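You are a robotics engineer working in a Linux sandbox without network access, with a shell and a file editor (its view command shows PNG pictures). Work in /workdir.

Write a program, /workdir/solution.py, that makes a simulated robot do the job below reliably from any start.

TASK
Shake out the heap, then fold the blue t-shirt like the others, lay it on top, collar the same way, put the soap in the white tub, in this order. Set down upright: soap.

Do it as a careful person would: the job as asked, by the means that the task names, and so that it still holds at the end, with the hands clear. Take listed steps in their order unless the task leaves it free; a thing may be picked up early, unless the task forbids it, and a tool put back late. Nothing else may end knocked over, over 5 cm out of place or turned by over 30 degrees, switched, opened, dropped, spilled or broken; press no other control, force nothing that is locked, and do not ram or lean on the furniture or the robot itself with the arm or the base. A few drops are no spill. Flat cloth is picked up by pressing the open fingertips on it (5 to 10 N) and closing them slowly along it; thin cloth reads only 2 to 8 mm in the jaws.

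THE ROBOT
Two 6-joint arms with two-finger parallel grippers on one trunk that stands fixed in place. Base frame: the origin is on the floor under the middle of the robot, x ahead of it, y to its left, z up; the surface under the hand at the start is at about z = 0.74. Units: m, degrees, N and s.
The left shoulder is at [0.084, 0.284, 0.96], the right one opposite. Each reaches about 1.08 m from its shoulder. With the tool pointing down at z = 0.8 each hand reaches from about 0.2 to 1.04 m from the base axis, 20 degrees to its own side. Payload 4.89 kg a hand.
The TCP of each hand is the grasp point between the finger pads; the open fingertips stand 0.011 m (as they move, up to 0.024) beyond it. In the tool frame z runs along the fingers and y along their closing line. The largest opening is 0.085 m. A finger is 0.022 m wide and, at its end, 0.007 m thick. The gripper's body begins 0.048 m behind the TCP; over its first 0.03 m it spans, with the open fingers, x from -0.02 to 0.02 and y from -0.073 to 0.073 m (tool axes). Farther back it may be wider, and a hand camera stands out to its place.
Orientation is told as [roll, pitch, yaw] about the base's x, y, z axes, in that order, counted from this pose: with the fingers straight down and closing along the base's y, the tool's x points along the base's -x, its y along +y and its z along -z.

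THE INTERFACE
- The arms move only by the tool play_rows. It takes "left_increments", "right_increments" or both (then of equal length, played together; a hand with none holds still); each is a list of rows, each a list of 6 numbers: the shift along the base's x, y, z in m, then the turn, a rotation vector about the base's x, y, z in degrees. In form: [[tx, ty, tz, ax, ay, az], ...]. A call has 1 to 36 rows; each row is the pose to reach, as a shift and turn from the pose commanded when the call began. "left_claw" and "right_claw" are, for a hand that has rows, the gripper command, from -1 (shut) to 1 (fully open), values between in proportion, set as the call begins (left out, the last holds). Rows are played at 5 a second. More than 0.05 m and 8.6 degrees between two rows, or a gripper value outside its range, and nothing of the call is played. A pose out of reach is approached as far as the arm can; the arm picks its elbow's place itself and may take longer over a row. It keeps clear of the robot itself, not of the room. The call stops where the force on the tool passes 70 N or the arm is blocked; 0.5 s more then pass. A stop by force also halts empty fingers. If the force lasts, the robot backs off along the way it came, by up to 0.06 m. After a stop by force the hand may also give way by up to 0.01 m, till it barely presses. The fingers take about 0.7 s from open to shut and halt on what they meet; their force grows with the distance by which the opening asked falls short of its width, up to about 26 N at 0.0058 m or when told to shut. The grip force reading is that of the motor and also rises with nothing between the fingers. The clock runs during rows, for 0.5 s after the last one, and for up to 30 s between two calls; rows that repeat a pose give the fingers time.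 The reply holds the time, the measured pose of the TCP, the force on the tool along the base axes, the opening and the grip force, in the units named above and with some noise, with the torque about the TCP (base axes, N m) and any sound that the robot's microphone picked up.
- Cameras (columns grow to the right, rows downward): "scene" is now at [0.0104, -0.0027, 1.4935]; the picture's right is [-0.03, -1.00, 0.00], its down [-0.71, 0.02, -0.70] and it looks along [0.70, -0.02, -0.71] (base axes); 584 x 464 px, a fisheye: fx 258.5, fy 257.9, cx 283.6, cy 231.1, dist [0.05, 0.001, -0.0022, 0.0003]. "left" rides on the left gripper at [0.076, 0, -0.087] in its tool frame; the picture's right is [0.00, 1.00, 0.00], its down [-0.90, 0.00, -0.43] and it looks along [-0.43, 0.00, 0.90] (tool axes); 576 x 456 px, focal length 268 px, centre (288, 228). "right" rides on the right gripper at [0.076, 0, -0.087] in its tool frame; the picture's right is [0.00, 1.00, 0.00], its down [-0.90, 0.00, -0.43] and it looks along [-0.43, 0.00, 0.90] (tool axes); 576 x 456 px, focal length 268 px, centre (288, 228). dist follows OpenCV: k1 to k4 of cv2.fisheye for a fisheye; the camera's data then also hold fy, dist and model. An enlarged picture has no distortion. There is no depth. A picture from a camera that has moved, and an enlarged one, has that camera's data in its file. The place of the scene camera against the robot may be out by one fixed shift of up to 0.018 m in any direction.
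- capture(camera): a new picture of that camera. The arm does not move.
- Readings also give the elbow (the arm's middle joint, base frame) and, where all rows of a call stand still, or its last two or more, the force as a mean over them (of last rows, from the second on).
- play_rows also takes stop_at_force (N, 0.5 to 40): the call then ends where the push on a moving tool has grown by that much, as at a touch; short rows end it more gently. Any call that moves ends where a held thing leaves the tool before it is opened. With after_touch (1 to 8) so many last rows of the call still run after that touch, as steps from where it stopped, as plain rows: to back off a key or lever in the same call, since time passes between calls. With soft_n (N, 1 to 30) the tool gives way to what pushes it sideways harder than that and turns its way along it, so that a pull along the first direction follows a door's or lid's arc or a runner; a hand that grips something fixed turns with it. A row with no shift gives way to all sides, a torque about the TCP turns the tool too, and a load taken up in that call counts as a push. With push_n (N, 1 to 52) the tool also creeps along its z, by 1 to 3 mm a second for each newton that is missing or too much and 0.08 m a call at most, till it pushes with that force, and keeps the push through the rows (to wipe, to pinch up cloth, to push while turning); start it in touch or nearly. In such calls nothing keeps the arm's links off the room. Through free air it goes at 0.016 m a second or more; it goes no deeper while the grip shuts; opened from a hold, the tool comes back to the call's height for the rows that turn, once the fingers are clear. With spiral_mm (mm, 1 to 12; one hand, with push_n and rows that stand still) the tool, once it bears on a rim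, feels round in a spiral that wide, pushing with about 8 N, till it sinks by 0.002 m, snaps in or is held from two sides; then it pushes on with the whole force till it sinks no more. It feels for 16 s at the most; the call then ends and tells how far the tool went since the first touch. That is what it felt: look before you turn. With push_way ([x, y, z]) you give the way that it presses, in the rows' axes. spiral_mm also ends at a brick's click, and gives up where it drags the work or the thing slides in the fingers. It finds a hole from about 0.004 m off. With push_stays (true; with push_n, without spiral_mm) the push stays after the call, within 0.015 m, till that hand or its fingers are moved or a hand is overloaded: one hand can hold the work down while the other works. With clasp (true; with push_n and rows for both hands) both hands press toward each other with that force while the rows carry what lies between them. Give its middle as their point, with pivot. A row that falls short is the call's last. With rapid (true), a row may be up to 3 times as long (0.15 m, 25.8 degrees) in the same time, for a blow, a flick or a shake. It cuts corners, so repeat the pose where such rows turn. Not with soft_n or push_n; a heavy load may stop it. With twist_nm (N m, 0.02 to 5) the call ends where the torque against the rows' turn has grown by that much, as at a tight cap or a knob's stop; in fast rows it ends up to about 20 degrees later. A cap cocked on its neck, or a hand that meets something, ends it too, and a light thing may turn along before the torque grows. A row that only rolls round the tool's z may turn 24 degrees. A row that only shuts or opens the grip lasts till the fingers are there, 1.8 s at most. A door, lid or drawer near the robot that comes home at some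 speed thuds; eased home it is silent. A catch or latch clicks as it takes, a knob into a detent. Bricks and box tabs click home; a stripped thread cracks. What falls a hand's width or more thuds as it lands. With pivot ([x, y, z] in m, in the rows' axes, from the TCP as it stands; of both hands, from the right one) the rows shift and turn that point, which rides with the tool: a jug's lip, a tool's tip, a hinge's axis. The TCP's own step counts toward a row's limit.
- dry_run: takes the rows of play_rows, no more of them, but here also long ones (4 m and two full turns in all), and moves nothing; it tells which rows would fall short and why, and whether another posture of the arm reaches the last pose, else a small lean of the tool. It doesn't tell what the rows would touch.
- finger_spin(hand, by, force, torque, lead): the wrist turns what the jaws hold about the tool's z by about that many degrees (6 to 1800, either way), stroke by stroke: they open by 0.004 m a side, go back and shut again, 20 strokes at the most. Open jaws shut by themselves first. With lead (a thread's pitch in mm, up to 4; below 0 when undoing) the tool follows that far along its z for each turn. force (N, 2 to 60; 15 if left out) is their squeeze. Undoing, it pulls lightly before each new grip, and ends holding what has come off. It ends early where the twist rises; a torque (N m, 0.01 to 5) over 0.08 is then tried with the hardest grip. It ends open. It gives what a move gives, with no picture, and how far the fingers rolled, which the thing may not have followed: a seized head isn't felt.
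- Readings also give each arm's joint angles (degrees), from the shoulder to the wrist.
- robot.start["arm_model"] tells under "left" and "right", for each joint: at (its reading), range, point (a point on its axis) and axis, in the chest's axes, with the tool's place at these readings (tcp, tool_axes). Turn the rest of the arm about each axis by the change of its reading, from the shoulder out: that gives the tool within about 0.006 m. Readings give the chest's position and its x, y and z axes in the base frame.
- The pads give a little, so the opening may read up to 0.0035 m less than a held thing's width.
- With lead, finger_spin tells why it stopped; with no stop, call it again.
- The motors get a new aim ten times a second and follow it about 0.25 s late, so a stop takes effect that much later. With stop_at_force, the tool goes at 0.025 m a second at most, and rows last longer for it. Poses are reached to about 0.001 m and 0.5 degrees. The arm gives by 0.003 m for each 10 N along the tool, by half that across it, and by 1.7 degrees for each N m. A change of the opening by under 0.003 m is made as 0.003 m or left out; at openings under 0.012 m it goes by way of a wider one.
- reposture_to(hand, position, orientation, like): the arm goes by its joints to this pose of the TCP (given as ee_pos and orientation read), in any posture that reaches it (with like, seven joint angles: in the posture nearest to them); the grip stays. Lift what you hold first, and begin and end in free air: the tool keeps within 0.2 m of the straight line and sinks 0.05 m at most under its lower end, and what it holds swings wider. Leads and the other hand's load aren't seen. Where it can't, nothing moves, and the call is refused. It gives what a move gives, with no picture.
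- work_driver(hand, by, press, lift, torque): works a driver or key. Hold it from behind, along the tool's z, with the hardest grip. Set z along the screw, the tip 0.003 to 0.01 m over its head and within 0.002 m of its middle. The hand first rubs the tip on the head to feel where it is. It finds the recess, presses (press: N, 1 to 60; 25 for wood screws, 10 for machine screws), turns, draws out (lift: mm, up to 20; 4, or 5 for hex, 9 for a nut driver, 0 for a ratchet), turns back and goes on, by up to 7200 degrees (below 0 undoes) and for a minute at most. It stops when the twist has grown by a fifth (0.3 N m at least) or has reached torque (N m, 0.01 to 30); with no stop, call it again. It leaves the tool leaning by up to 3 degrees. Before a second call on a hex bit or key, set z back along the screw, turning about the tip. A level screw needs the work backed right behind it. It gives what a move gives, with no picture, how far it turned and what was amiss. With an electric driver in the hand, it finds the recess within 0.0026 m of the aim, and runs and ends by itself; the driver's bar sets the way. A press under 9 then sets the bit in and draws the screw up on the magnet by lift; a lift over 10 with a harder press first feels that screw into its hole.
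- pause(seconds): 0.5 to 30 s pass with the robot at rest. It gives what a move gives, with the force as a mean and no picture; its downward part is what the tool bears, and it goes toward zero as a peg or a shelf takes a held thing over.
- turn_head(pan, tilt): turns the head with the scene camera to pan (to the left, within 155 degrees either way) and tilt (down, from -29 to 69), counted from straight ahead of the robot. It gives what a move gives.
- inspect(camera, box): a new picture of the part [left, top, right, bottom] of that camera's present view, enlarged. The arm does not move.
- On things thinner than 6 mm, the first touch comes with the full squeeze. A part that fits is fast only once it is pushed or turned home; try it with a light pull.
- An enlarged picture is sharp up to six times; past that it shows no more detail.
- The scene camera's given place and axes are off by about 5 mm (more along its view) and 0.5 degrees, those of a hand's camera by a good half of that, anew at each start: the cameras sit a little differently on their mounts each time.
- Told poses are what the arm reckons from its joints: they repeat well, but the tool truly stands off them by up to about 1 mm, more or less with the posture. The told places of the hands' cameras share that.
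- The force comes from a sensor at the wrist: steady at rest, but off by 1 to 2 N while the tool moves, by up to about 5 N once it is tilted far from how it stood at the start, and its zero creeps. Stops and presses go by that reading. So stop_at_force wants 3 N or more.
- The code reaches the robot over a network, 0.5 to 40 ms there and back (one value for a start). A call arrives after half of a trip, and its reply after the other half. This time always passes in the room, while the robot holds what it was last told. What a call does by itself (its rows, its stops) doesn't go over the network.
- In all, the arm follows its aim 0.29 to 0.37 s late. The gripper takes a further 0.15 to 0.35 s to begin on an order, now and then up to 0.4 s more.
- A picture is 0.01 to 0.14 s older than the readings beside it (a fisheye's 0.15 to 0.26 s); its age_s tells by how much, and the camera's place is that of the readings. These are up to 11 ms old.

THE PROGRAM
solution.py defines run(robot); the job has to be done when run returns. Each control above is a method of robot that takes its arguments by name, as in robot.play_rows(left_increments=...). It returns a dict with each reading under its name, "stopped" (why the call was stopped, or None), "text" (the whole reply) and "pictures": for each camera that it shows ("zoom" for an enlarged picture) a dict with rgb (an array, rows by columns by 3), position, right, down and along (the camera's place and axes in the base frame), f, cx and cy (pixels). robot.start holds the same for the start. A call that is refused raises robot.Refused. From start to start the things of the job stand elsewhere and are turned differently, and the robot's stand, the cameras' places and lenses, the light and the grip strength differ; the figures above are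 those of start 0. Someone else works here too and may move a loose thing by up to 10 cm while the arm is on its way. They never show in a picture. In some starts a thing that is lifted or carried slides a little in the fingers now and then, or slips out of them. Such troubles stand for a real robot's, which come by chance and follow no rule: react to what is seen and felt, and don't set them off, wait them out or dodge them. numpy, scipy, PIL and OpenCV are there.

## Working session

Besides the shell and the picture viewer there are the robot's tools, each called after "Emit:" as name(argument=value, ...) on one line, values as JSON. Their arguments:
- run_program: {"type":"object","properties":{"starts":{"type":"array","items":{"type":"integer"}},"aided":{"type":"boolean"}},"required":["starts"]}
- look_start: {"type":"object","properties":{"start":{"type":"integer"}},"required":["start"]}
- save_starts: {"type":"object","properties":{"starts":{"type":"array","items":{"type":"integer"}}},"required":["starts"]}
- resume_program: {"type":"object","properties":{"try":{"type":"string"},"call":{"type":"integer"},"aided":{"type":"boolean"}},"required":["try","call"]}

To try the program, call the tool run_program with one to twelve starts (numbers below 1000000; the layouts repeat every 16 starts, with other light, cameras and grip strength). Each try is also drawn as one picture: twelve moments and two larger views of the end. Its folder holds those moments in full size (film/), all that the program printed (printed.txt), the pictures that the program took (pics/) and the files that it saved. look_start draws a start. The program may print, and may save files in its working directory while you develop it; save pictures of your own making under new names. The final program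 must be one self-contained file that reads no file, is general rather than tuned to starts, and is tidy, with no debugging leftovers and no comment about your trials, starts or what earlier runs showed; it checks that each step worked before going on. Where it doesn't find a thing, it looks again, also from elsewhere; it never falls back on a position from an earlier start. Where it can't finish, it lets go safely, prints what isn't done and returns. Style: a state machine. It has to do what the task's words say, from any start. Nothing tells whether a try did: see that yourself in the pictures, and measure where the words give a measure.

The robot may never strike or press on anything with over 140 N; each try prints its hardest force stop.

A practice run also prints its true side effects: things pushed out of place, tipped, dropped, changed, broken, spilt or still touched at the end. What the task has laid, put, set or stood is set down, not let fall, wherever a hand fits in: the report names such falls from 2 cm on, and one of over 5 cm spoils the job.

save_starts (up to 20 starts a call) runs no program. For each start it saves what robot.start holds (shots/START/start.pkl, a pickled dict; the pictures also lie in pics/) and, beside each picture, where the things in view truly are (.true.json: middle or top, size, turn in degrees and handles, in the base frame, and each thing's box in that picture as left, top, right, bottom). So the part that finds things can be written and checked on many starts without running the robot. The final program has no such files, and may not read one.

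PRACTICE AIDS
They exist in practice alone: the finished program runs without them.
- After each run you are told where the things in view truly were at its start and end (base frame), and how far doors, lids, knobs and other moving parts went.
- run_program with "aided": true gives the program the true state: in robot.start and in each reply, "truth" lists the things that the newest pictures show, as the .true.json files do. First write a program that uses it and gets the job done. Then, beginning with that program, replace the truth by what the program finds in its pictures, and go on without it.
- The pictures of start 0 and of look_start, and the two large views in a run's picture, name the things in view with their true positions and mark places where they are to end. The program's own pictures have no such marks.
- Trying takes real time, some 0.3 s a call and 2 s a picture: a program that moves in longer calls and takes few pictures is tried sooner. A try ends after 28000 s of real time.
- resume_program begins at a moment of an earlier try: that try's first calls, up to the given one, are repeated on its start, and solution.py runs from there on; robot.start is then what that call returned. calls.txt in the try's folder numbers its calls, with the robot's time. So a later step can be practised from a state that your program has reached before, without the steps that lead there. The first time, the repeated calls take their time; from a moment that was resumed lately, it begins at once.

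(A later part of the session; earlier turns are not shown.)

View /workdir/dev/v/m.png

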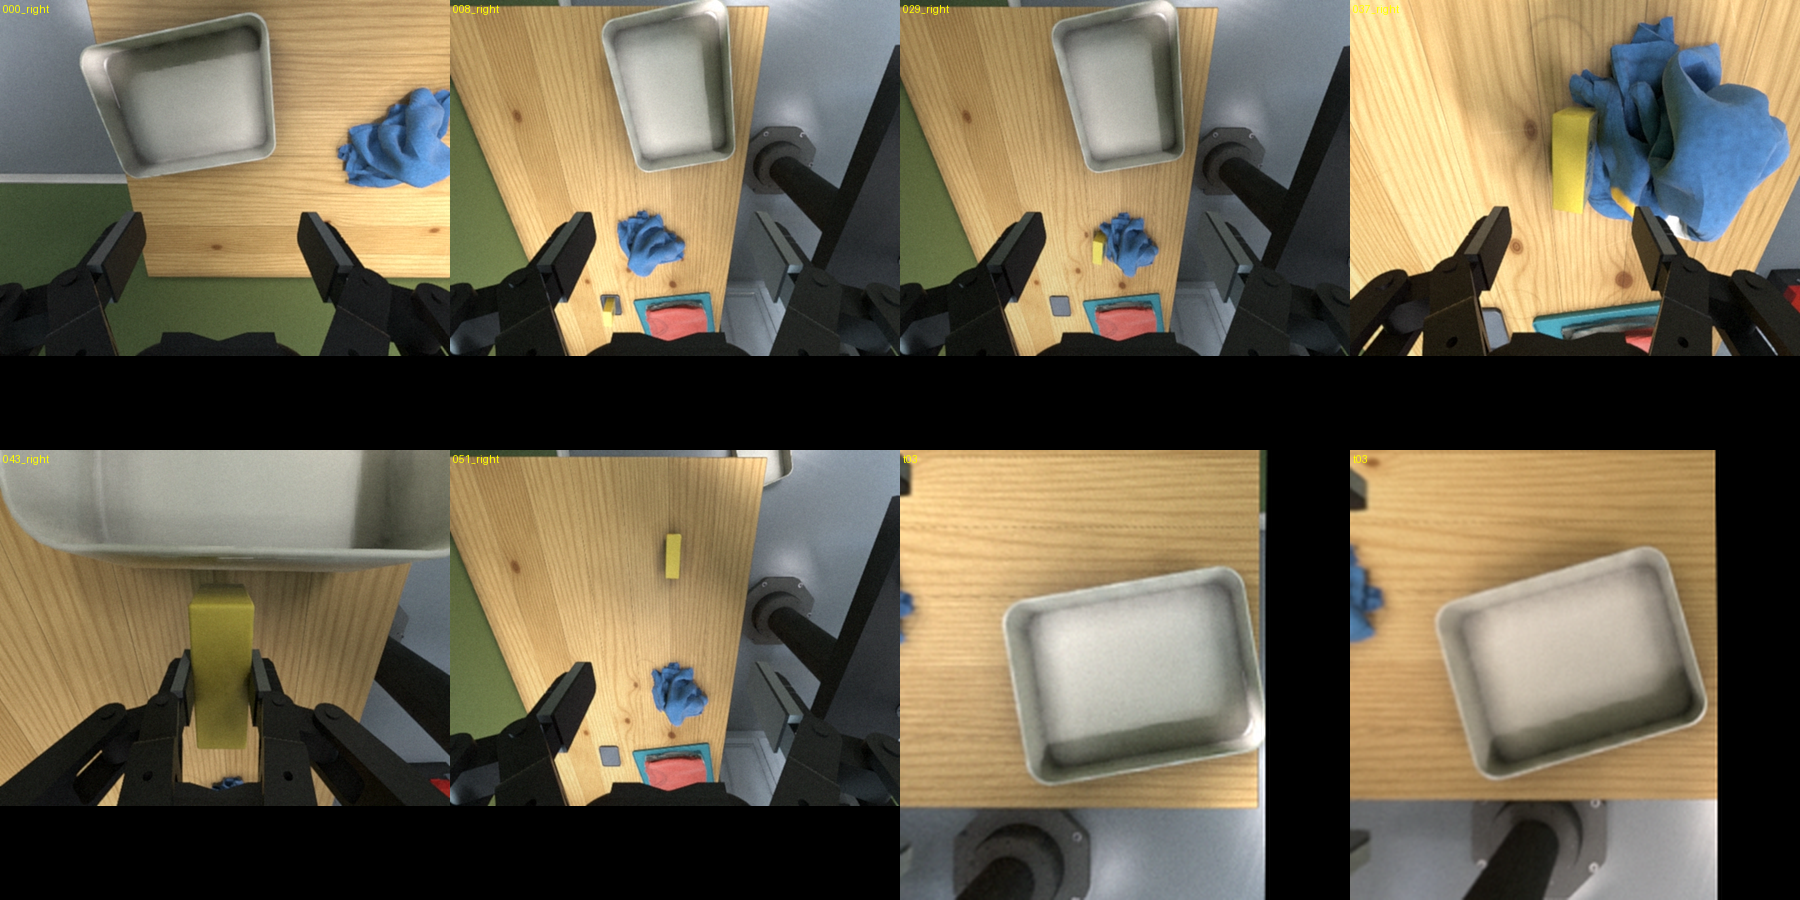

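```bash
cd /workdir; ls; ls dev dev/parts; wc -l dev/parts/*.py; cat dev/parts/10_geometry.py dev/parts/20_body.py
```

```text
dev
pics
runs
shots
solution.py
start0
dev:
__pycache__
body.py
build.py
cal.py
cal_test.py
core.py
dry.py
dry2.py
dry3.py
dry4.py
ed.py
exp1.py
exp2.py
exp3.py
exp4.py
exp5.py
exp6.py
fake.py
fake2.py
kin.py
lib.py
mont.py
old
parts
rows.py
short.py
sol.py
t_collar.py
t_flat.py
t_free.py
t_gap.py
t_hem.py
t_layout.py
t_pack.py
t_plan.py
t_side.py
t_span.py
tail.py
v
viz.py
x1.py
x2.py
x3.py
x4.py
x5.py
x6.py

dev/parts:
10_geometry.py
20_body.py
30_sight.py
40_shirt.py
50_work.py
60_job.py
70_fold.py
80_soap.py
90_run.py
  167 dev/parts/10_geometry.py
  154 dev/parts/20_body.py
  188 dev/parts/30_sight.py
  152 dev/parts/40_shirt.py
  185 dev/parts/50_work.py
  211 dev/parts/60_job.py
  147 dev/parts/70_fold.py
   97 dev/parts/80_soap.py
    2 dev/parts/90_run.py
 1303 total
"""Shake out the blue t-shirt, fold it, lay it on the pile and put the soap in the white tub.

Places are in the base frame (m, degrees); a height is counted from the table top.
A hand's pose is [x, y, height, yaw, lean x, lean y]: where its shut fingertips are,
its turn about the fingers, and how far and which way the fingers point off plumb.
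"""
from contextlib import suppress
from dataclasses import dataclass, replace
from functools import cache, partial
from itertools import product, takewhile

import cv2
import numpy as np
from scipy.ndimage import gaussian_filter1d, map_coordinates, maximum_filter1d
from scipy.optimize import least_squares

HANDS = ("left", "right")
SIDE = {"left": 1, "right": -1}
OTHER = {"left": "right", "right": "left"}
TABLE_Z = 0.74
TABLE_DEPTH = 0.7
UP = np.array([0.0, 0.0, 1.0])
AHEAD = np.array([1.0, 0.0])

TIP = 0.024                                   # shut fingertips beyond the TCP
WIDE = 0.085                                  # largest opening
EMPTY = 0.0009                                # shut jaws that read less hold nothing
OUTWARD_YAW = {"left": -90, "right": 90}      # jaws closing along x, camera outward
MIDDLE_YAW = {"left": -16, "right": 35}       # middle of the wrist's range
ARM_GAP = 0.04                                # least room planned between the two arms
CLEAR = 0.11                                  # height at which fingertips pass over everything

SHIRT_LENGTH, NECK_WIDTH, SHIRT_AREA = 0.488, 0.116, 0.181
SUN_DEPTH = 0.143                             # from the collar's tips to the middle of the print


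class Trouble(Exception):
    """A step did not go as planned."""


# ---------------------------------------------------------------- geometry

def length(v):
    return np.linalg.norm(v, axis=-1)


def unit(v):
    v = np.asarray(v, float)
    return v / (length(v)[..., None] + 1e-12)


def perp(v):
    """The vector turned a quarter turn to the left."""
    return np.stack([-v[..., 1], v[..., 0]], -1)


def heading(degrees):
    return np.stack([np.cos(np.radians(degrees)), np.sin(np.radians(degrees))], -1)


def angle_of(v):
    return np.degrees(np.arctan2(v[..., 1], v[..., 0]))


def wrap(degrees, period=360):
    return (degrees + period / 2) % period - period / 2


def turn_to_level(left, right):
    """The turn that brings two places level with each other, the first on the left."""
    return wrap(90 - angle_of(left - right))


def at(xy, height):
    return np.array([xy[0], xy[1], TABLE_Z + height])


def spin(x, y, z):
    """The matrix of a rotation vector in degrees."""
    return cv2.Rodrigues(np.radians([x, y, z], dtype=float))[0]


def spin_vector(matrix):
    return np.degrees(cv2.Rodrigues(matrix)[0].ravel())


def pose(xy, height, yaw, lean=(0, 0)):
    return np.array([xy[0], xy[1], height, yaw, lean[0], lean[1]], float)


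def raised(p, height):
    return pose(p, height, p[3], p[4:])


def shifted(p, by, rise=0.0):
    return pose(p[:2] + by, p[2] + rise, p[3], p[4:])


def backed(p, by):
    """The pose drawn back along the fingers."""
    back = by * rotation(p)[:, 2]
    return shifted(p, back[:2], back[2])


def arc(start, goal, height, end, lean):
    """Poses that turn pinched cloth over onto the goal; the fingers end pointing back at the crease."""
    step = goal - start[:2]
    return [pose(start[:2] + step * (t + np.sin(np.pi * t / 2) ** 2) / 2, height * np.sin(np.pi * t) + end * t,
                 start[3], (1 - t) * start[4:] - t * lean * unit(step)) for t in np.linspace(0, 1, 7)[1:]]


def rotation(p):
    return spin(p[5], -p[4], 0) @ spin(0, 0, p[3])


def tool(p):
    """The TCP and the rotation of a pose."""
    turn = rotation(p)
    return at(p, p[2]) + TIP * turn[:, 2], turn


def hand_points(p, opening):
    """Outermost points of the fingers, the gripper, its camera and the wrist, as x, y, height."""
    slabs = [(-0.011, 0.011, opening / 2 + 0.007, 0.013 * (opening / WIDE) ** 2.3),
             (-0.018, 0.018, opening / 4 + 0.045, 0.055),
             (-0.02, 0.02, 0.073, 0.075),
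             (-0.1, 0.04, 0.028, 0.095),
             (-0.1, 0.04, 0.04, 0.135),
             (-0.055, 0.055, 0.055, 0.21)]
    points = [(x, y, z) for back, front, half, z in slabs for x in (back, front) for y in np.linspace(-half, half, 5)]
    return p[:3] + np.array(points) @ rotation(p).T


@dataclass
class Box:
    """An upright box on the table; its length runs along its yaw."""
    size: tuple
    foot: float = 0.0
    centre: np.ndarray = None
    yaw: float = 0.0

    @property
    def top(self):
        return self.foot + self.size[2]

    @property
    def axes(self):
        return heading(np.array([self.yaw, self.yaw + 90]))

    def corners(self):
        signs = np.array([(1, 1), (-1, 1), (-1, -1), (1, -1)])
        return self.centre + signs * self.size[:2] / 2 @ self.axes

    def distance(self, points):
        """How far each of the points (x, y, height) is outside; below zero inside."""
        flat = np.abs((points[:, :2] - self.centre) @ self.axes.T) - np.array(self.size[:2]) / 2
        out = np.c_[flat, points[:, 2] - self.top]
        return length(np.maximum(out, 0)) + np.minimum(out.max(1), 0)


TRAY = Box((0.30, 0.26, 0.012))
PILE = Box((0.24, 0.21, 0.015), foot=0.03)
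TUB = Box((0.30, 0.23, 0.075))
DISH = Box((0.12, 0.07, 0.004))
SOAP = Box((0.09, 0.03, 0.056), foot=0.004)


# ---------------------------------------------------------------- the robot

class Arm:
    """Reach and outline of one arm, from the robot's own model."""

    def __init__(self, model, chest):
        joints = np.array(model["point"]) + chest
        axis = unit(model["axis"][1])
        fingers = np.array(model["tool_axes"][2])
        hand = np.array(model["tcp"]) + chest - joints[5]
        self.base = joints[0]
        self.upper, self.fore = (length(v - (v @ axis) * axis)
                                 for v in (joints[3] - joints[1], joints[4] - joints[3]))
        self.offset = (joints[5] - joints[0]) @ axis
        self.hand = hand @ fingers
        self.link = length(hand - self.hand * fingers)

    def wrist(self, p):
        """The forearm's end, the two wrist bends and the TCP, seen from the shoulder."""
        tcp, turn = tool(p)
        x, y, z = turn[:, 2]
        outer = tcp + self.hand * turn[:, 2] - self.base
        pan = np.arctan2(outer[1], outer[0]) - np.arcsin(np.clip(self.offset / np.hypot(*outer[:2]), -1, 1))
        s, c = np.sin(pan), np.cos(pan)
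        inner = outer - self.link * unit([c * z, s * z, -c * x - s * y])
        normal = np.array([-s, c, 0])
        return inner - (inner @ normal) * normal, inner, outer, tcp - self.base

    def slack(self, p):
        """How much reach is left at this pose."""
        return self.upper + self.fore - length(self.wrist(p)[0])

    def fit(self, p):
        """The same fingertip place, with the fingers leaning outward as far as the reach asks."""
        step = np.r_[0, 0, 0, 0, 2 * unit(p[:2] - self.base[:2])]
        slack = self.slack(p)
        while slack < 0.01 and length(p[4:]) < 62:
            better = self.slack(p + step)
            if better <= slack:
                break
            p, slack = p + step, better
        return p

    def balls(self, p):
        """Balls that together fill the links and the hand, as x, y, z, radius."""
        fore, inner, outer, tcp = self.wrist(p)
        way, aside, turn = unit(fore), unit(inner - fore), rotation(p)
        span = min(length(fore), self.upper + self.fore - 1e-4)
        along = (self.upper ** 2 - self.fore ** 2 + span ** 2) / (2 * span)
        elbow = along * way + np.sqrt(self.upper ** 2 - along ** 2) * unit(UP - way * way[2])
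        links = [(0.137 * aside, elbow + 0.137 * aside, 0.062), (elbow + 0.18 * aside, elbow, 0.058),
                 (elbow, fore, 0.041), (fore, inner, 0.04), (inner + 0.04 * unit(inner - outer), outer, 0.04),
                 (outer + 0.04 * turn[:, 2], tcp, 0.035), (tcp + turn @ (0, -0.06, 0.08), tcp + turn @ (0, 0.06, 0.08), 0.015),
                 (tcp + turn @ (-0.09, 0, 0.11), tcp + turn @ (0, 0, 0.11), 0.012)]
        return np.concatenate([np.linspace([*a + self.base, r], [*b + self.base, r], 2 + int(length(b - a) / 0.04))
                               for a, b, r in links])


def room_between(a, b):
    return (length(a[:, None, :3] - b[:, :3]) - a[:, None, 3] - b[:, 3]).min()


class Body:
    """Moves the hands through poses and takes pictures."""

    def __init__(self, robot):
        self.robot = robot
        self.now = dict(robot.start)
        chest = np.array(robot.start["chest position"])
        self.arms = {h: Arm(robot.start["arm_model"][h], chest) for h in HANDS}

    def call(self, name, **arguments):
        try:
            reply = getattr(self.robot, name)(**arguments)
        except self.robot.Refused as refusal:
            raise Trouble(f"{name} was refused: {refusal}") from None
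        self.now.update(reply)
        return reply

    def opening(self, hand):
        return self.now[hand + "_opening"]

    def pose(self, hand):
        roll, pitch, yaw = self.now[hand + "_orientation"]
        turn = spin(0, 0, yaw) @ spin(0, pitch, 0) @ spin(roll, 0, 0)
        fingers = -turn[:, 2]
        lean = unit(fingers[:2]) * np.degrees(np.arccos(np.clip(-fingers[2], -1, 1)))
        yaw = angle_of((spin(-lean[1], lean[0], 0) @ turn)[:2, 0])
        tip = self.now[hand + "_ee_pos"] + TIP * fingers
        return pose(tip, tip[2] - TABLE_Z, MIDDLE_YAW[hand] + wrap(yaw - MIDDLE_YAW[hand]), lean)

    def gap(self, poses):
        """The room between the arms; a hand without a pose stays where it is."""
        return room_between(*(self.arms[h].balls(poses[h] if h in poses else self.pose(h)) for h in HANDS))

    def rows(self, paths, speed):
        """The poses of the hands, five a second, through the waypoints of their paths."""
        def between(a, b, pace):
            step = b - a
            far = (length(step[:, :3]) + TIP * np.radians(length(step[:, 4:]))).max()
            count = max(far / (0.199 * pace), length(step[:, 3:]).max() / (33 * max(pace, 0.25)), 0.5)
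            return np.linspace(a, b, int(np.ceil(count)) + 1)[1:]

        count = max(map(len, paths.values()))
        keys = np.stack([[self.pose(h), *path, *path[-1:] * (count - len(path))] for h, path in paths.items()], 1)
        rows = [keys[0]]
        for a, b, pace in zip(keys, keys[1:], np.broadcast_to(speed, count)):
            for row in between(a, b, pace):
                fitted = np.array([self.arms[h].fit(p) for h, p in zip(paths, row)])
                rows.extend(between(rows[-1], fitted, 0.25 if pace <= 0.25 else 0.75))
        return np.array(rows)

    def move(self, paths, speed=0.25, opening=None, rest=0, **options):
        """Plays the hands' paths together. Returns whether the touch that was asked for ended them."""
        rows = self.rows(paths, speed)
        rows = np.concatenate([rows, *[rows[-1:]] * rest])
        if np.max(speed) > 0.25:
            options["rapid"] = True
        for first in range(0, len(rows) - 1, 36):
            arguments = dict(options)
            for k, hand in enumerate(paths):
                origin, turn = tool(rows[first, k])
                arguments[hand + "_increments"] = [np.r_[p - origin, spin_vector(r @ turn.T)].tolist()
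                                                   for p, r in map(tool, rows[first + 1:first + 37, k])]
                if first == 0 and opening is not None:
                    arguments[hand + "_claw"] = 2 * opening / WIDE - 1
            reply = self.call("play_rows", **arguments)
            if reply["stopped"] and "stop_at_force" in options and "arm" not in reply["stopped"]:
                return True
            if reply["stopped"] or any("out of reach" in key for key in reply):
                raise Trouble(f"a move ended early: {reply['stopped'] or 'out of reach'}")
        return False

    def stay(self, hands, rows=1, opening=None, **options):
        """Holds the hands in place, to work the jaws or to press."""
        for hand in hands:
            options[hand + "_increments"] = [[0.0] * 6] * rows
            if opening is not None:
                options[hand + "_claw"] = 2 * opening / WIDE - 1
        self.call("play_rows", **options)

    def capture(self, camera):
        return self.call("capture", camera=camera)["pictures"][camera]

    def enlarge(self, camera, picture, centre, half):
        """A close picture of the stretch of table around a place, framed in a plain one."""
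        corners = [at(centre + np.multiply(half, signs), h) for signs in product((-1, 1), repeat=2) for h in (0, 0.06)]
        pixels = project(picture, np.array(corners))
        limit = np.array(picture["rgb"].shape[1::-1])
        low = np.clip(pixels.min(0), 0, limit - 40)
        high = np.clip(pixels.max(0), low + 40, limit)
        return self.call("inspect", camera=camera, box=[int(v) for v in (*low, *high)])["pictures"]["zoom"]
```

```bash
cd /workdir; cat dev/parts/30_sight.py dev/parts/40_shirt.py
```

```text
# ---------------------------------------------------------------- seeing

def project(picture, points):
    """The pixels at which points of the base frame appear."""
    offset = points - np.array(picture["position"])
    x, y, z = (offset @ np.array(picture[axis]) for axis in ("right", "down", "along"))
    if picture.get("model") == "fisheye":
        radius = np.hypot(x, y) + 1e-12
        angle = np.arctan2(radius, z)
        scale = angle * np.polyval([*picture["dist"][::-1], 1], angle ** 2) / radius
    else:
        scale = 1 / np.maximum(z, 1e-3)
    return np.stack([picture["cx"] + picture["f"] * scale * x,
                     picture["cy"] + picture.get("fy", picture["f"]) * scale * y], -1)


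def opened(mask, size):
    return cv2.morphologyEx(mask.astype(np.uint8), cv2.MORPH_OPEN, np.ones((size, size), np.uint8))


def area_of(outline):
    """Signed: positive for an outline that runs anticlockwise."""
    return (perp(outline) * np.roll(outline, -1, 0)).sum() / 2


def square_up(outline, model):
    """The box around a roughly rectangular outline, turned as its four sides are on the mean."""
    yaw = cv2.minAreaRect(outline.astype(np.float32))[2]
    for _ in range(2):
        slants = []
        for way in heading(yaw + np.arange(0, 360, 90)):
            out, along = (outline - outline.mean(0)) @ way, (outline - outline.mean(0)) @ perp(way)
            side = (out > 0) & (np.abs(along) < 0.33 * np.ptp(along))
            slants.append(np.polyfit(along[side], out[side], 1)[0] if side.sum() > 5 else 0)
        yaw -= np.degrees(np.mean(slants))
    axes = heading(np.array([yaw, yaw + 90]))
    low, high = np.percentile(outline @ axes.T, [1, 99], axis=0)
    return replace(model, size=(*(high - low), model.size[2]), centre=(low + high) / 2 @ axes, yaw=yaw)


def turned_to(box, yaw):
    """The same box, told from the side that faces most nearly that way."""
    quarters = round(wrap(yaw - box.yaw) / 90)
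    size = (box.size[1], box.size[0], box.size[2]) if quarters % 2 else box.size
    return replace(box, size=size, yaw=yaw + wrap(box.yaw - yaw, 90))


def collar_zone(box):
    """Places where the collar seam of a folded shirt runs if the box's yaw points to the collar."""
    grid = np.array(list(product(np.arange(0.016, 0.075, 0.001), np.arange(-0.045, 0.046, 0.003))))
    return box.centre + np.c_[box.size[0] / 2 - grid[:, 0], grid[:, 1]] @ box.axes


class View:
    """A picture redrawn as a plan of a stretch of the table, with its colours sorted."""

    def __init__(self, picture, centre, half, height=0.004, grain=0.0015):
        self.eye = np.array(picture["position"]) - at((0, 0), 0)
        self.corner, self.height, self.grain = np.add(centre, half), height, grain
        rows, columns = np.indices(np.round(2 * np.array(half) / grain).astype(int))
        self.xy = self.corner - grain * np.stack([rows, columns], -1)
        pixels = project(picture, np.dstack([self.xy, np.full(rows.shape, TABLE_Z + height)])).astype(np.float32)
        self.rgb = cv2.remap(picture["rgb"], pixels, None, cv2.INTER_LINEAR)
        self.seen = ((pixels > 1) & (pixels < np.array(picture["rgb"].shape[1::-1]) - 2)).all(-1)
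        r, g, b = cv2.split(np.log(cv2.GaussianBlur(self.rgb.astype(np.float32), (0, 0), 0.8) + 4))
        red, yellow = r - g, g - b
        self.seams = cv2.GaussianBlur(g, (0, 0), 0.003 / grain) - g
        lit = self.seen & (np.maximum(r, b) > np.log(28))
        woody = lit & (red > -0.03) & (red < 0.4) & (yellow > 0.17) & (yellow < 0.75)
        wood_red, wood_yellow, wood_light = (np.median(c[woody]) if woody.any() else 0 for c in (red, yellow, g))
        cool = lit & (red + yellow < -0.3)
        bright = lit & (g > wood_light - 0.9)
        self.blue = cool & (yellow < 0.25 * (red + yellow))
        self.teal = cool & ~self.blue
        self.red = lit & (red > 0.47) & (yellow < 0.55 * red)
        self.yellow = lit & (yellow - red > wood_yellow - wood_red + 0.17) & (red > -0.06)
        self.white = bright & (np.abs(red - 0.02) < 0.13) & (yellow > -0.1) & (yellow < 0.55 * wood_yellow)
        self.wood = woody & (yellow > 0.55 * wood_yellow) & ~self.yellow

    def cells(self, xy):
        """Row and column of places."""
        return (self.corner - xy) / self.grain

    def sample(self, layer, xy):
        return map_coordinates(layer.astype(np.float32), np.moveaxis(self.cells(xy), -1, 0), order=1)

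    def inside(self, outline):
        mask = np.zeros(self.seen.shape, np.uint8)
        cv2.fillPoly(mask, [np.round(self.cells(outline)[:, ::-1]).astype(np.int32)], 1)
        return mask > 0

    def blobs(self, mask, least):
        """The outlines of the patches of at least that area, anticlockwise, the largest first."""
        contours, _ = cv2.findContours(opened(mask, 2 if self.grain > 0.002 else 3), cv2.RETR_EXTERNAL,
                                       cv2.CHAIN_APPROX_NONE)
        outlines = [self.corner - self.grain * c[:, 0, ::-1] for c in contours if len(c) > 8]
        outlines = [o if area_of(o) > 0 else o[::-1] for o in outlines]
        return sorted((o for o in outlines if area_of(o) >= least), key=area_of, reverse=True)

    def shadow(self, xy, height):
        """Where places at that height show in this plan."""
        return self.eye[:2] + (xy - self.eye[:2]) * (self.eye[2] - self.height) / (self.eye[2] - height)

    def beside(self, mask, outline):
        """Which points of an outline have that colour close by."""
        reach = 2 * round(0.012 / self.grain) + 1
        return self.sample(cv2.dilate(opened(mask, 2), np.ones((reach, reach), np.uint8)), outline) > 0.5

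    def fit_box(self, edge, model, taper=0.0):
        """The box whose silhouette passes best through the edge points, and the misfit."""
        points = edge[::max(1, len(edge) // 120)]

        def misfit(v):
            box = replace(model, centre=v[:2], yaw=v[2])
            top = box.corners()
            foot = top + taper * unit(box.centre - top)
            top, foot = self.shadow(top, box.top), self.shadow(foot, box.foot)
            ways = np.r_[box.axes, perp(unit(top - foot))]
            ways = np.r_[ways, -ways].T
            return (points @ ways - (np.r_[top, foot] @ ways).max(0)).max(1)

        middle = (edge.min(0) + edge.max(0)) / 2
        guess = 2 * middle - self.shadow(middle, (model.foot + model.top) / 2)
        starts = sorted((np.r_[guess, yaw] for yaw in range(-90, 90, 15)), key=lambda v: np.abs(misfit(v)).mean())
        fit = min((least_squares(misfit, v, loss="soft_l1", f_scale=0.002, x_scale=[0.01, 0.01, 5], max_nfev=25)
                   for v in starts[:3]), key=lambda f: f.cost)
        return replace(model, centre=fit.x[:2], yaw=wrap(fit.x[2], 180)), np.abs(fit.fun).mean()

    def best_box(self, edges, model, tolerance, taper=0.0):
        enough = 0.9 * sum(model.size[:2]) / self.grain
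        fits = [self.fit_box(edge, model, taper) for edge in edges[:4] if len(edge) > enough]
        box, misfit = min(fits, key=lambda f: f[1], default=(None, np.inf))
        return box if misfit < tolerance else None

    def lifted(self, outline, height):
        """Where an outline of this plan truly is if it lies at that height."""
        return self.eye[:2] + (outline - self.eye[:2]) * (self.eye[2] - height) / (self.eye[2] - self.height)

    def stitching(self, xy):
        """How strongly dark seam lines show around these places."""
        return np.percentile(self.sample(self.seams, xy), 96)

    def find_pile(self):
        """The red top shirt, known by the teal tray around it; its yaw points to its collar."""
        for top in self.blobs(self.red, 0.03):
            box = square_up(self.lifted(top, PILE.foot), PILE)
            whole = np.abs(np.sort(box.size[:2]) - np.sort(PILE.size[:2])).max() < 0.035
            if whole and self.beside(self.teal, top + 0.008 * unit(top - top.mean(0))).mean() > 0.25:
                sides = [turned_to(box, box.yaw + turn) for turn in (0, 90, 180, 270)]
                best = max(sides, key=lambda side: self.stitching(self.shadow(collar_zone(side), PILE.top)))
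                return replace(best, yaw=wrap(best.yaw))
        return None

    def find_shirt(self):
        patches = self.blobs(self.blue, 0.008)
        return Shirt(self, patches[0]) if patches else None

    def find_tub(self):
        wood = np.concatenate([np.empty((0, 2)), *self.blobs(self.wood, 0.02)])
        if not len(wood):
            return None
        table = self.inside(cv2.convexHull(wood.astype(np.float32))[:, 0])
        outlines = self.blobs(opened(self.white & table, round(0.02 / self.grain)), 0.035)
        return self.best_box([o[self.beside(self.wood, o)] for o in outlines], TUB, 0.009, taper=0.02)

    def soap_outlines(self, beyond):
        """Yellow patches of the soap's size on the table and off the shirt, whose print is yellow too."""
        mask = self.yellow & (self.xy[..., 0] > beyond)
        for outline in self.blobs(self.blue, 0.01)[:1]:
            mask &= ~self.inside(outline)
        size = 2 * round(0.003 / self.grain) + 1
        mask = cv2.morphologyEx(mask.astype(np.uint8), cv2.MORPH_CLOSE, np.ones((size, size), np.uint8))
        return [o for o in self.blobs(mask, 0.0016) if area_of(o) < 0.016]

    def find_soap(self, beyond, tolerance=0.003):
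        return self.best_box(self.soap_outlines(beyond), SOAP, tolerance)

    def find_table_edge(self, beyond):
        """The x of the table's near edge: where the wood ends, short of a place known to be on it."""
        wood = self.wood.astype(np.float32)
        bare = (self.seen & ~self.wood & ~self.blue & ~self.teal & ~self.red).astype(np.float32)
        band = max(2, round(0.015 / self.grain))
        score = [(wood[k - band:k].mean(0) * bare[k:k + band].mean(0)).mean() for k in range(band, len(wood) - band)]
        x = self.xy[band:len(wood) - band, 0, 0] + self.grain / 2
        score = np.where(x < beyond, score, 0)
        return x[score.argmax()] if score.max() > 0.15 else None


@dataclass
class Frame:
    """Places on a garment: how far up from an origin, and how far to the left of it."""
    origin: np.ndarray
    up: np.ndarray

    @property
    def left(self):
        return perp(self.up)

    def place(self, up, left):
        return self.origin + up * self.up + left * self.left

    def measure(self, xy):
        return (xy - self.origin) @ self.up, (xy - self.origin) @ self.left

    def span(self, outline, height):
        """Where the outline's right and left sides are at that height."""
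        up, left = self.measure(outline)
        band = left[np.abs(up - height) < 0.008]
        return (band.min(), band.max()) if len(band) else (0.0, 0.0)

    def reach(self, outline, offset):
        """Where the outline's lower and upper ends are at that offset from the middle."""
        return Frame(self.origin, -self.left).span(outline, -offset)


@dataclass
class Hem:
    corners: np.ndarray     # as they follow each other anticlockwise round the shirt
    frame: Frame            # from the hem's middle toward the neck
    is_open: bool           # the body lies at its full width behind it


@dataclass
class Packet:
    box: Box                # through the straight part of each edge; its yaw points to the collar
    outline: np.ndarray
    sticks_out: float       # the most that the outline goes beyond the box
    sun: np.ndarray         # middle of the print on the chest, or None

    @property
    def frame(self):
        return Frame(self.box.centre, self.box.axes[0])

    def flaws(self, model, slack):
        """What keeps it from being folded like the model; the limits grow with the slack."""
        size = np.array(self.box.size[:2])
        up, left = (np.inf, np.inf) if self.sun is None else self.frame.measure(self.sun)
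        measures = {"size": (np.abs(size - model.size[:2]).max(), 0.02),
                    "sticking out": (self.sticks_out, 0.014),
                    "squareness": (1 - area_of(self.outline) / size.prod(), 0.07),
                    "collar to the side": (abs(left), 0.016),
                    "collar off the edge": (abs(size[0] / 2 - up - SUN_DEPTH), 0.018)}
        return [name for name, (value, limit) in measures.items() if value > limit * slack]


class Shirt:
    """The blue shirt's outline in a view, and what can be told from it."""
    STEP = 0.002

    def __init__(self, view, blue):
        self.view = view
        hull = view.inside(cv2.convexHull(blue.astype(np.float32))[:, 0])
        _, patch = cv2.connectedComponents(opened(view.yellow | view.white, 5))
        printed = (patch > 0) & (np.bincount(patch.ravel(), hull.ravel()) > 0.6 * np.bincount(patch.ravel()))[patch]
        cloth = view.inside(blue) | (hull & (view.blue | printed))
        cloth = cv2.morphologyEx(cloth.astype(np.uint8), cv2.MORPH_CLOSE, np.ones((3, 3), np.uint8))
        line = gaussian_filter1d(view.blobs(cloth, 0.004)[0], 1.2, axis=0, mode="wrap")
        run = np.r_[0, np.cumsum(length(np.roll(line, -1, 0) - line))]
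        marks = np.arange(0, run[-1], self.STEP)
        self.outline = np.stack([np.interp(marks, run[:-1], c, period=run[-1]) for c in line.T], 1)
        self.mask = view.inside(self.outline)
        self.points = view.xy[self.mask]
        self.shows_print = (self.mask & printed).sum() * view.grain ** 2 > 0.0004
        index = np.arange(len(self.outline))
        self.sharpness = wrap(angle_of(self.point(index + 14) - self.outline)
                              - angle_of(self.outline - self.point(index - 14)))
        self.corners = index[self.sharpness >= np.maximum(maximum_filter1d(self.sharpness, 21, mode="wrap"), 35)]

    def point(self, index):
        return self.outline[index % len(self.outline)]

    def inward(self, place, radius=0.04):
        """The way into the cloth from a place on its outline."""
        return unit(self.points[length(self.points - place) < radius].mean(0) - place)

    def end(self, way):
        """The corner that sticks out farthest that way."""
        return self.outline[(self.outline @ way + 0.0003 * np.clip(self.sharpness, 0, 110)).argmax()]

    def partner(self, corner):
        """The corner, about a hem's length from this one, that is freest to be pinched; or None."""
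        def merit(k):
            crowd = (length(self.points - self.outline[k]) < 0.05).sum() * self.view.grain ** 2 / (np.pi * 0.05 ** 2)
            return -crowd - abs(length(self.outline[k] - corner) - 0.32)

        near = [k for k in self.corners if 0.27 < length(self.outline[k] - corner) < 0.43]
        return self.outline[max(near, key=merit)] if near else None

    def stitching(self, index):
        """How strongly a seam line runs beside that stretch of the outline."""
        inward = perp(unit(self.point(index + 7) - self.point(index - 7)))
        depths = np.array([np.linspace(d - slant, d + slant, len(index))
                           for d in np.arange(0.009, 0.028, 0.001) for slant in np.arange(-0.006, 0.007, 0.002)])
        return np.median(self.view.sample(self.view.seams, self.point(index) + depths[..., None] * inward), 1).max()

    def hem(self):
        """The hem, if both its corners show: a straight, stitched edge of the right length."""
        found = []
        for first, last in product(self.corners, repeat=2):
            a, b = self.outline[first], self.outline[last]
            index = first + np.arange(8, (last - first) % len(self.outline) - 8)
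            frame = Frame((a + b) / 2, perp(unit(b - a)))
            if not 0.26 < length(b - a) < 0.36 or np.abs(frame.measure(self.point(index))[0]).max() > 0.022:
                continue
            sides = np.array([frame.span(self.outline, height) for height in (0.05, 0.1, 0.15, 0.2)])
            is_open = np.abs(np.abs(sides) - 0.155).max() < 0.04 and frame.reach(self.outline, 0)[1] > 0.35
            found.append((self.stitching(index) + 0.015 * is_open, Hem(np.array([a, b]), frame, is_open)))
        merit, hem = max(found, key=lambda f: f[0], default=(0, None))
        return hem if merit > 0.022 else None

    def neck(self, frame):
        """The point between the two tips of the collar, which lies at the upper end of the frame; or None."""
        top = frame.measure(self.outline)[0].max()
        tips = [p for p in self.outline[self.corners] if frame.measure(p)[0] > top - 0.035]
        pairs = [(a, b) for a, b in product(tips, repeat=2) if abs(length(a - b) - NECK_WIDTH) < 0.02]
        return np.mean(max(pairs, key=lambda pair: frame.measure(pair[0] + pair[1])[0]), 0) if pairs else None

    def middle(self):
        """The place that is deepest inside the outline."""
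        depth = cv2.distanceTransform(np.pad(self.mask, 1).astype(np.uint8), cv2.DIST_L2, 3)[1:-1, 1:-1]
        return self.view.xy[np.unravel_index(depth.argmax(), depth.shape)]

    def packet(self, yaw, height):
        """The shirt taken as a folded one that lies at that height with its collar about that way."""
        outline = self.view.lifted(self.outline, height)
        box = turned_to(square_up(outline, PILE), yaw)
        up, left = Frame(box.centre, box.axes[0]).measure(outline)
        edges, extremes = [], []
        for out, along, size in ((up, left, box.size[1]), (left, up, box.size[0])):
            for sign in (1, -1):
                side = sign * out[(sign * out > 0) & (np.abs(along) < 0.42 * size)]
                edges.append(np.percentile(side, 60) if len(side) else 0)
                extremes.append((sign * out).max())
        far, near, left, right = edges
        box = replace(box, size=(far + near, left + right, PILE.size[2]),
                      centre=box.centre + np.array([far - near, left - right]) / 2 @ box.axes)
        suns = self.view.blobs(self.view.yellow & self.mask, 0.001)
        sun = self.view.lifted(suns[0].mean(0), height + 0.018) if suns else None
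        return Packet(box, outline, np.subtract(extremes, edges).max(), sun)
```

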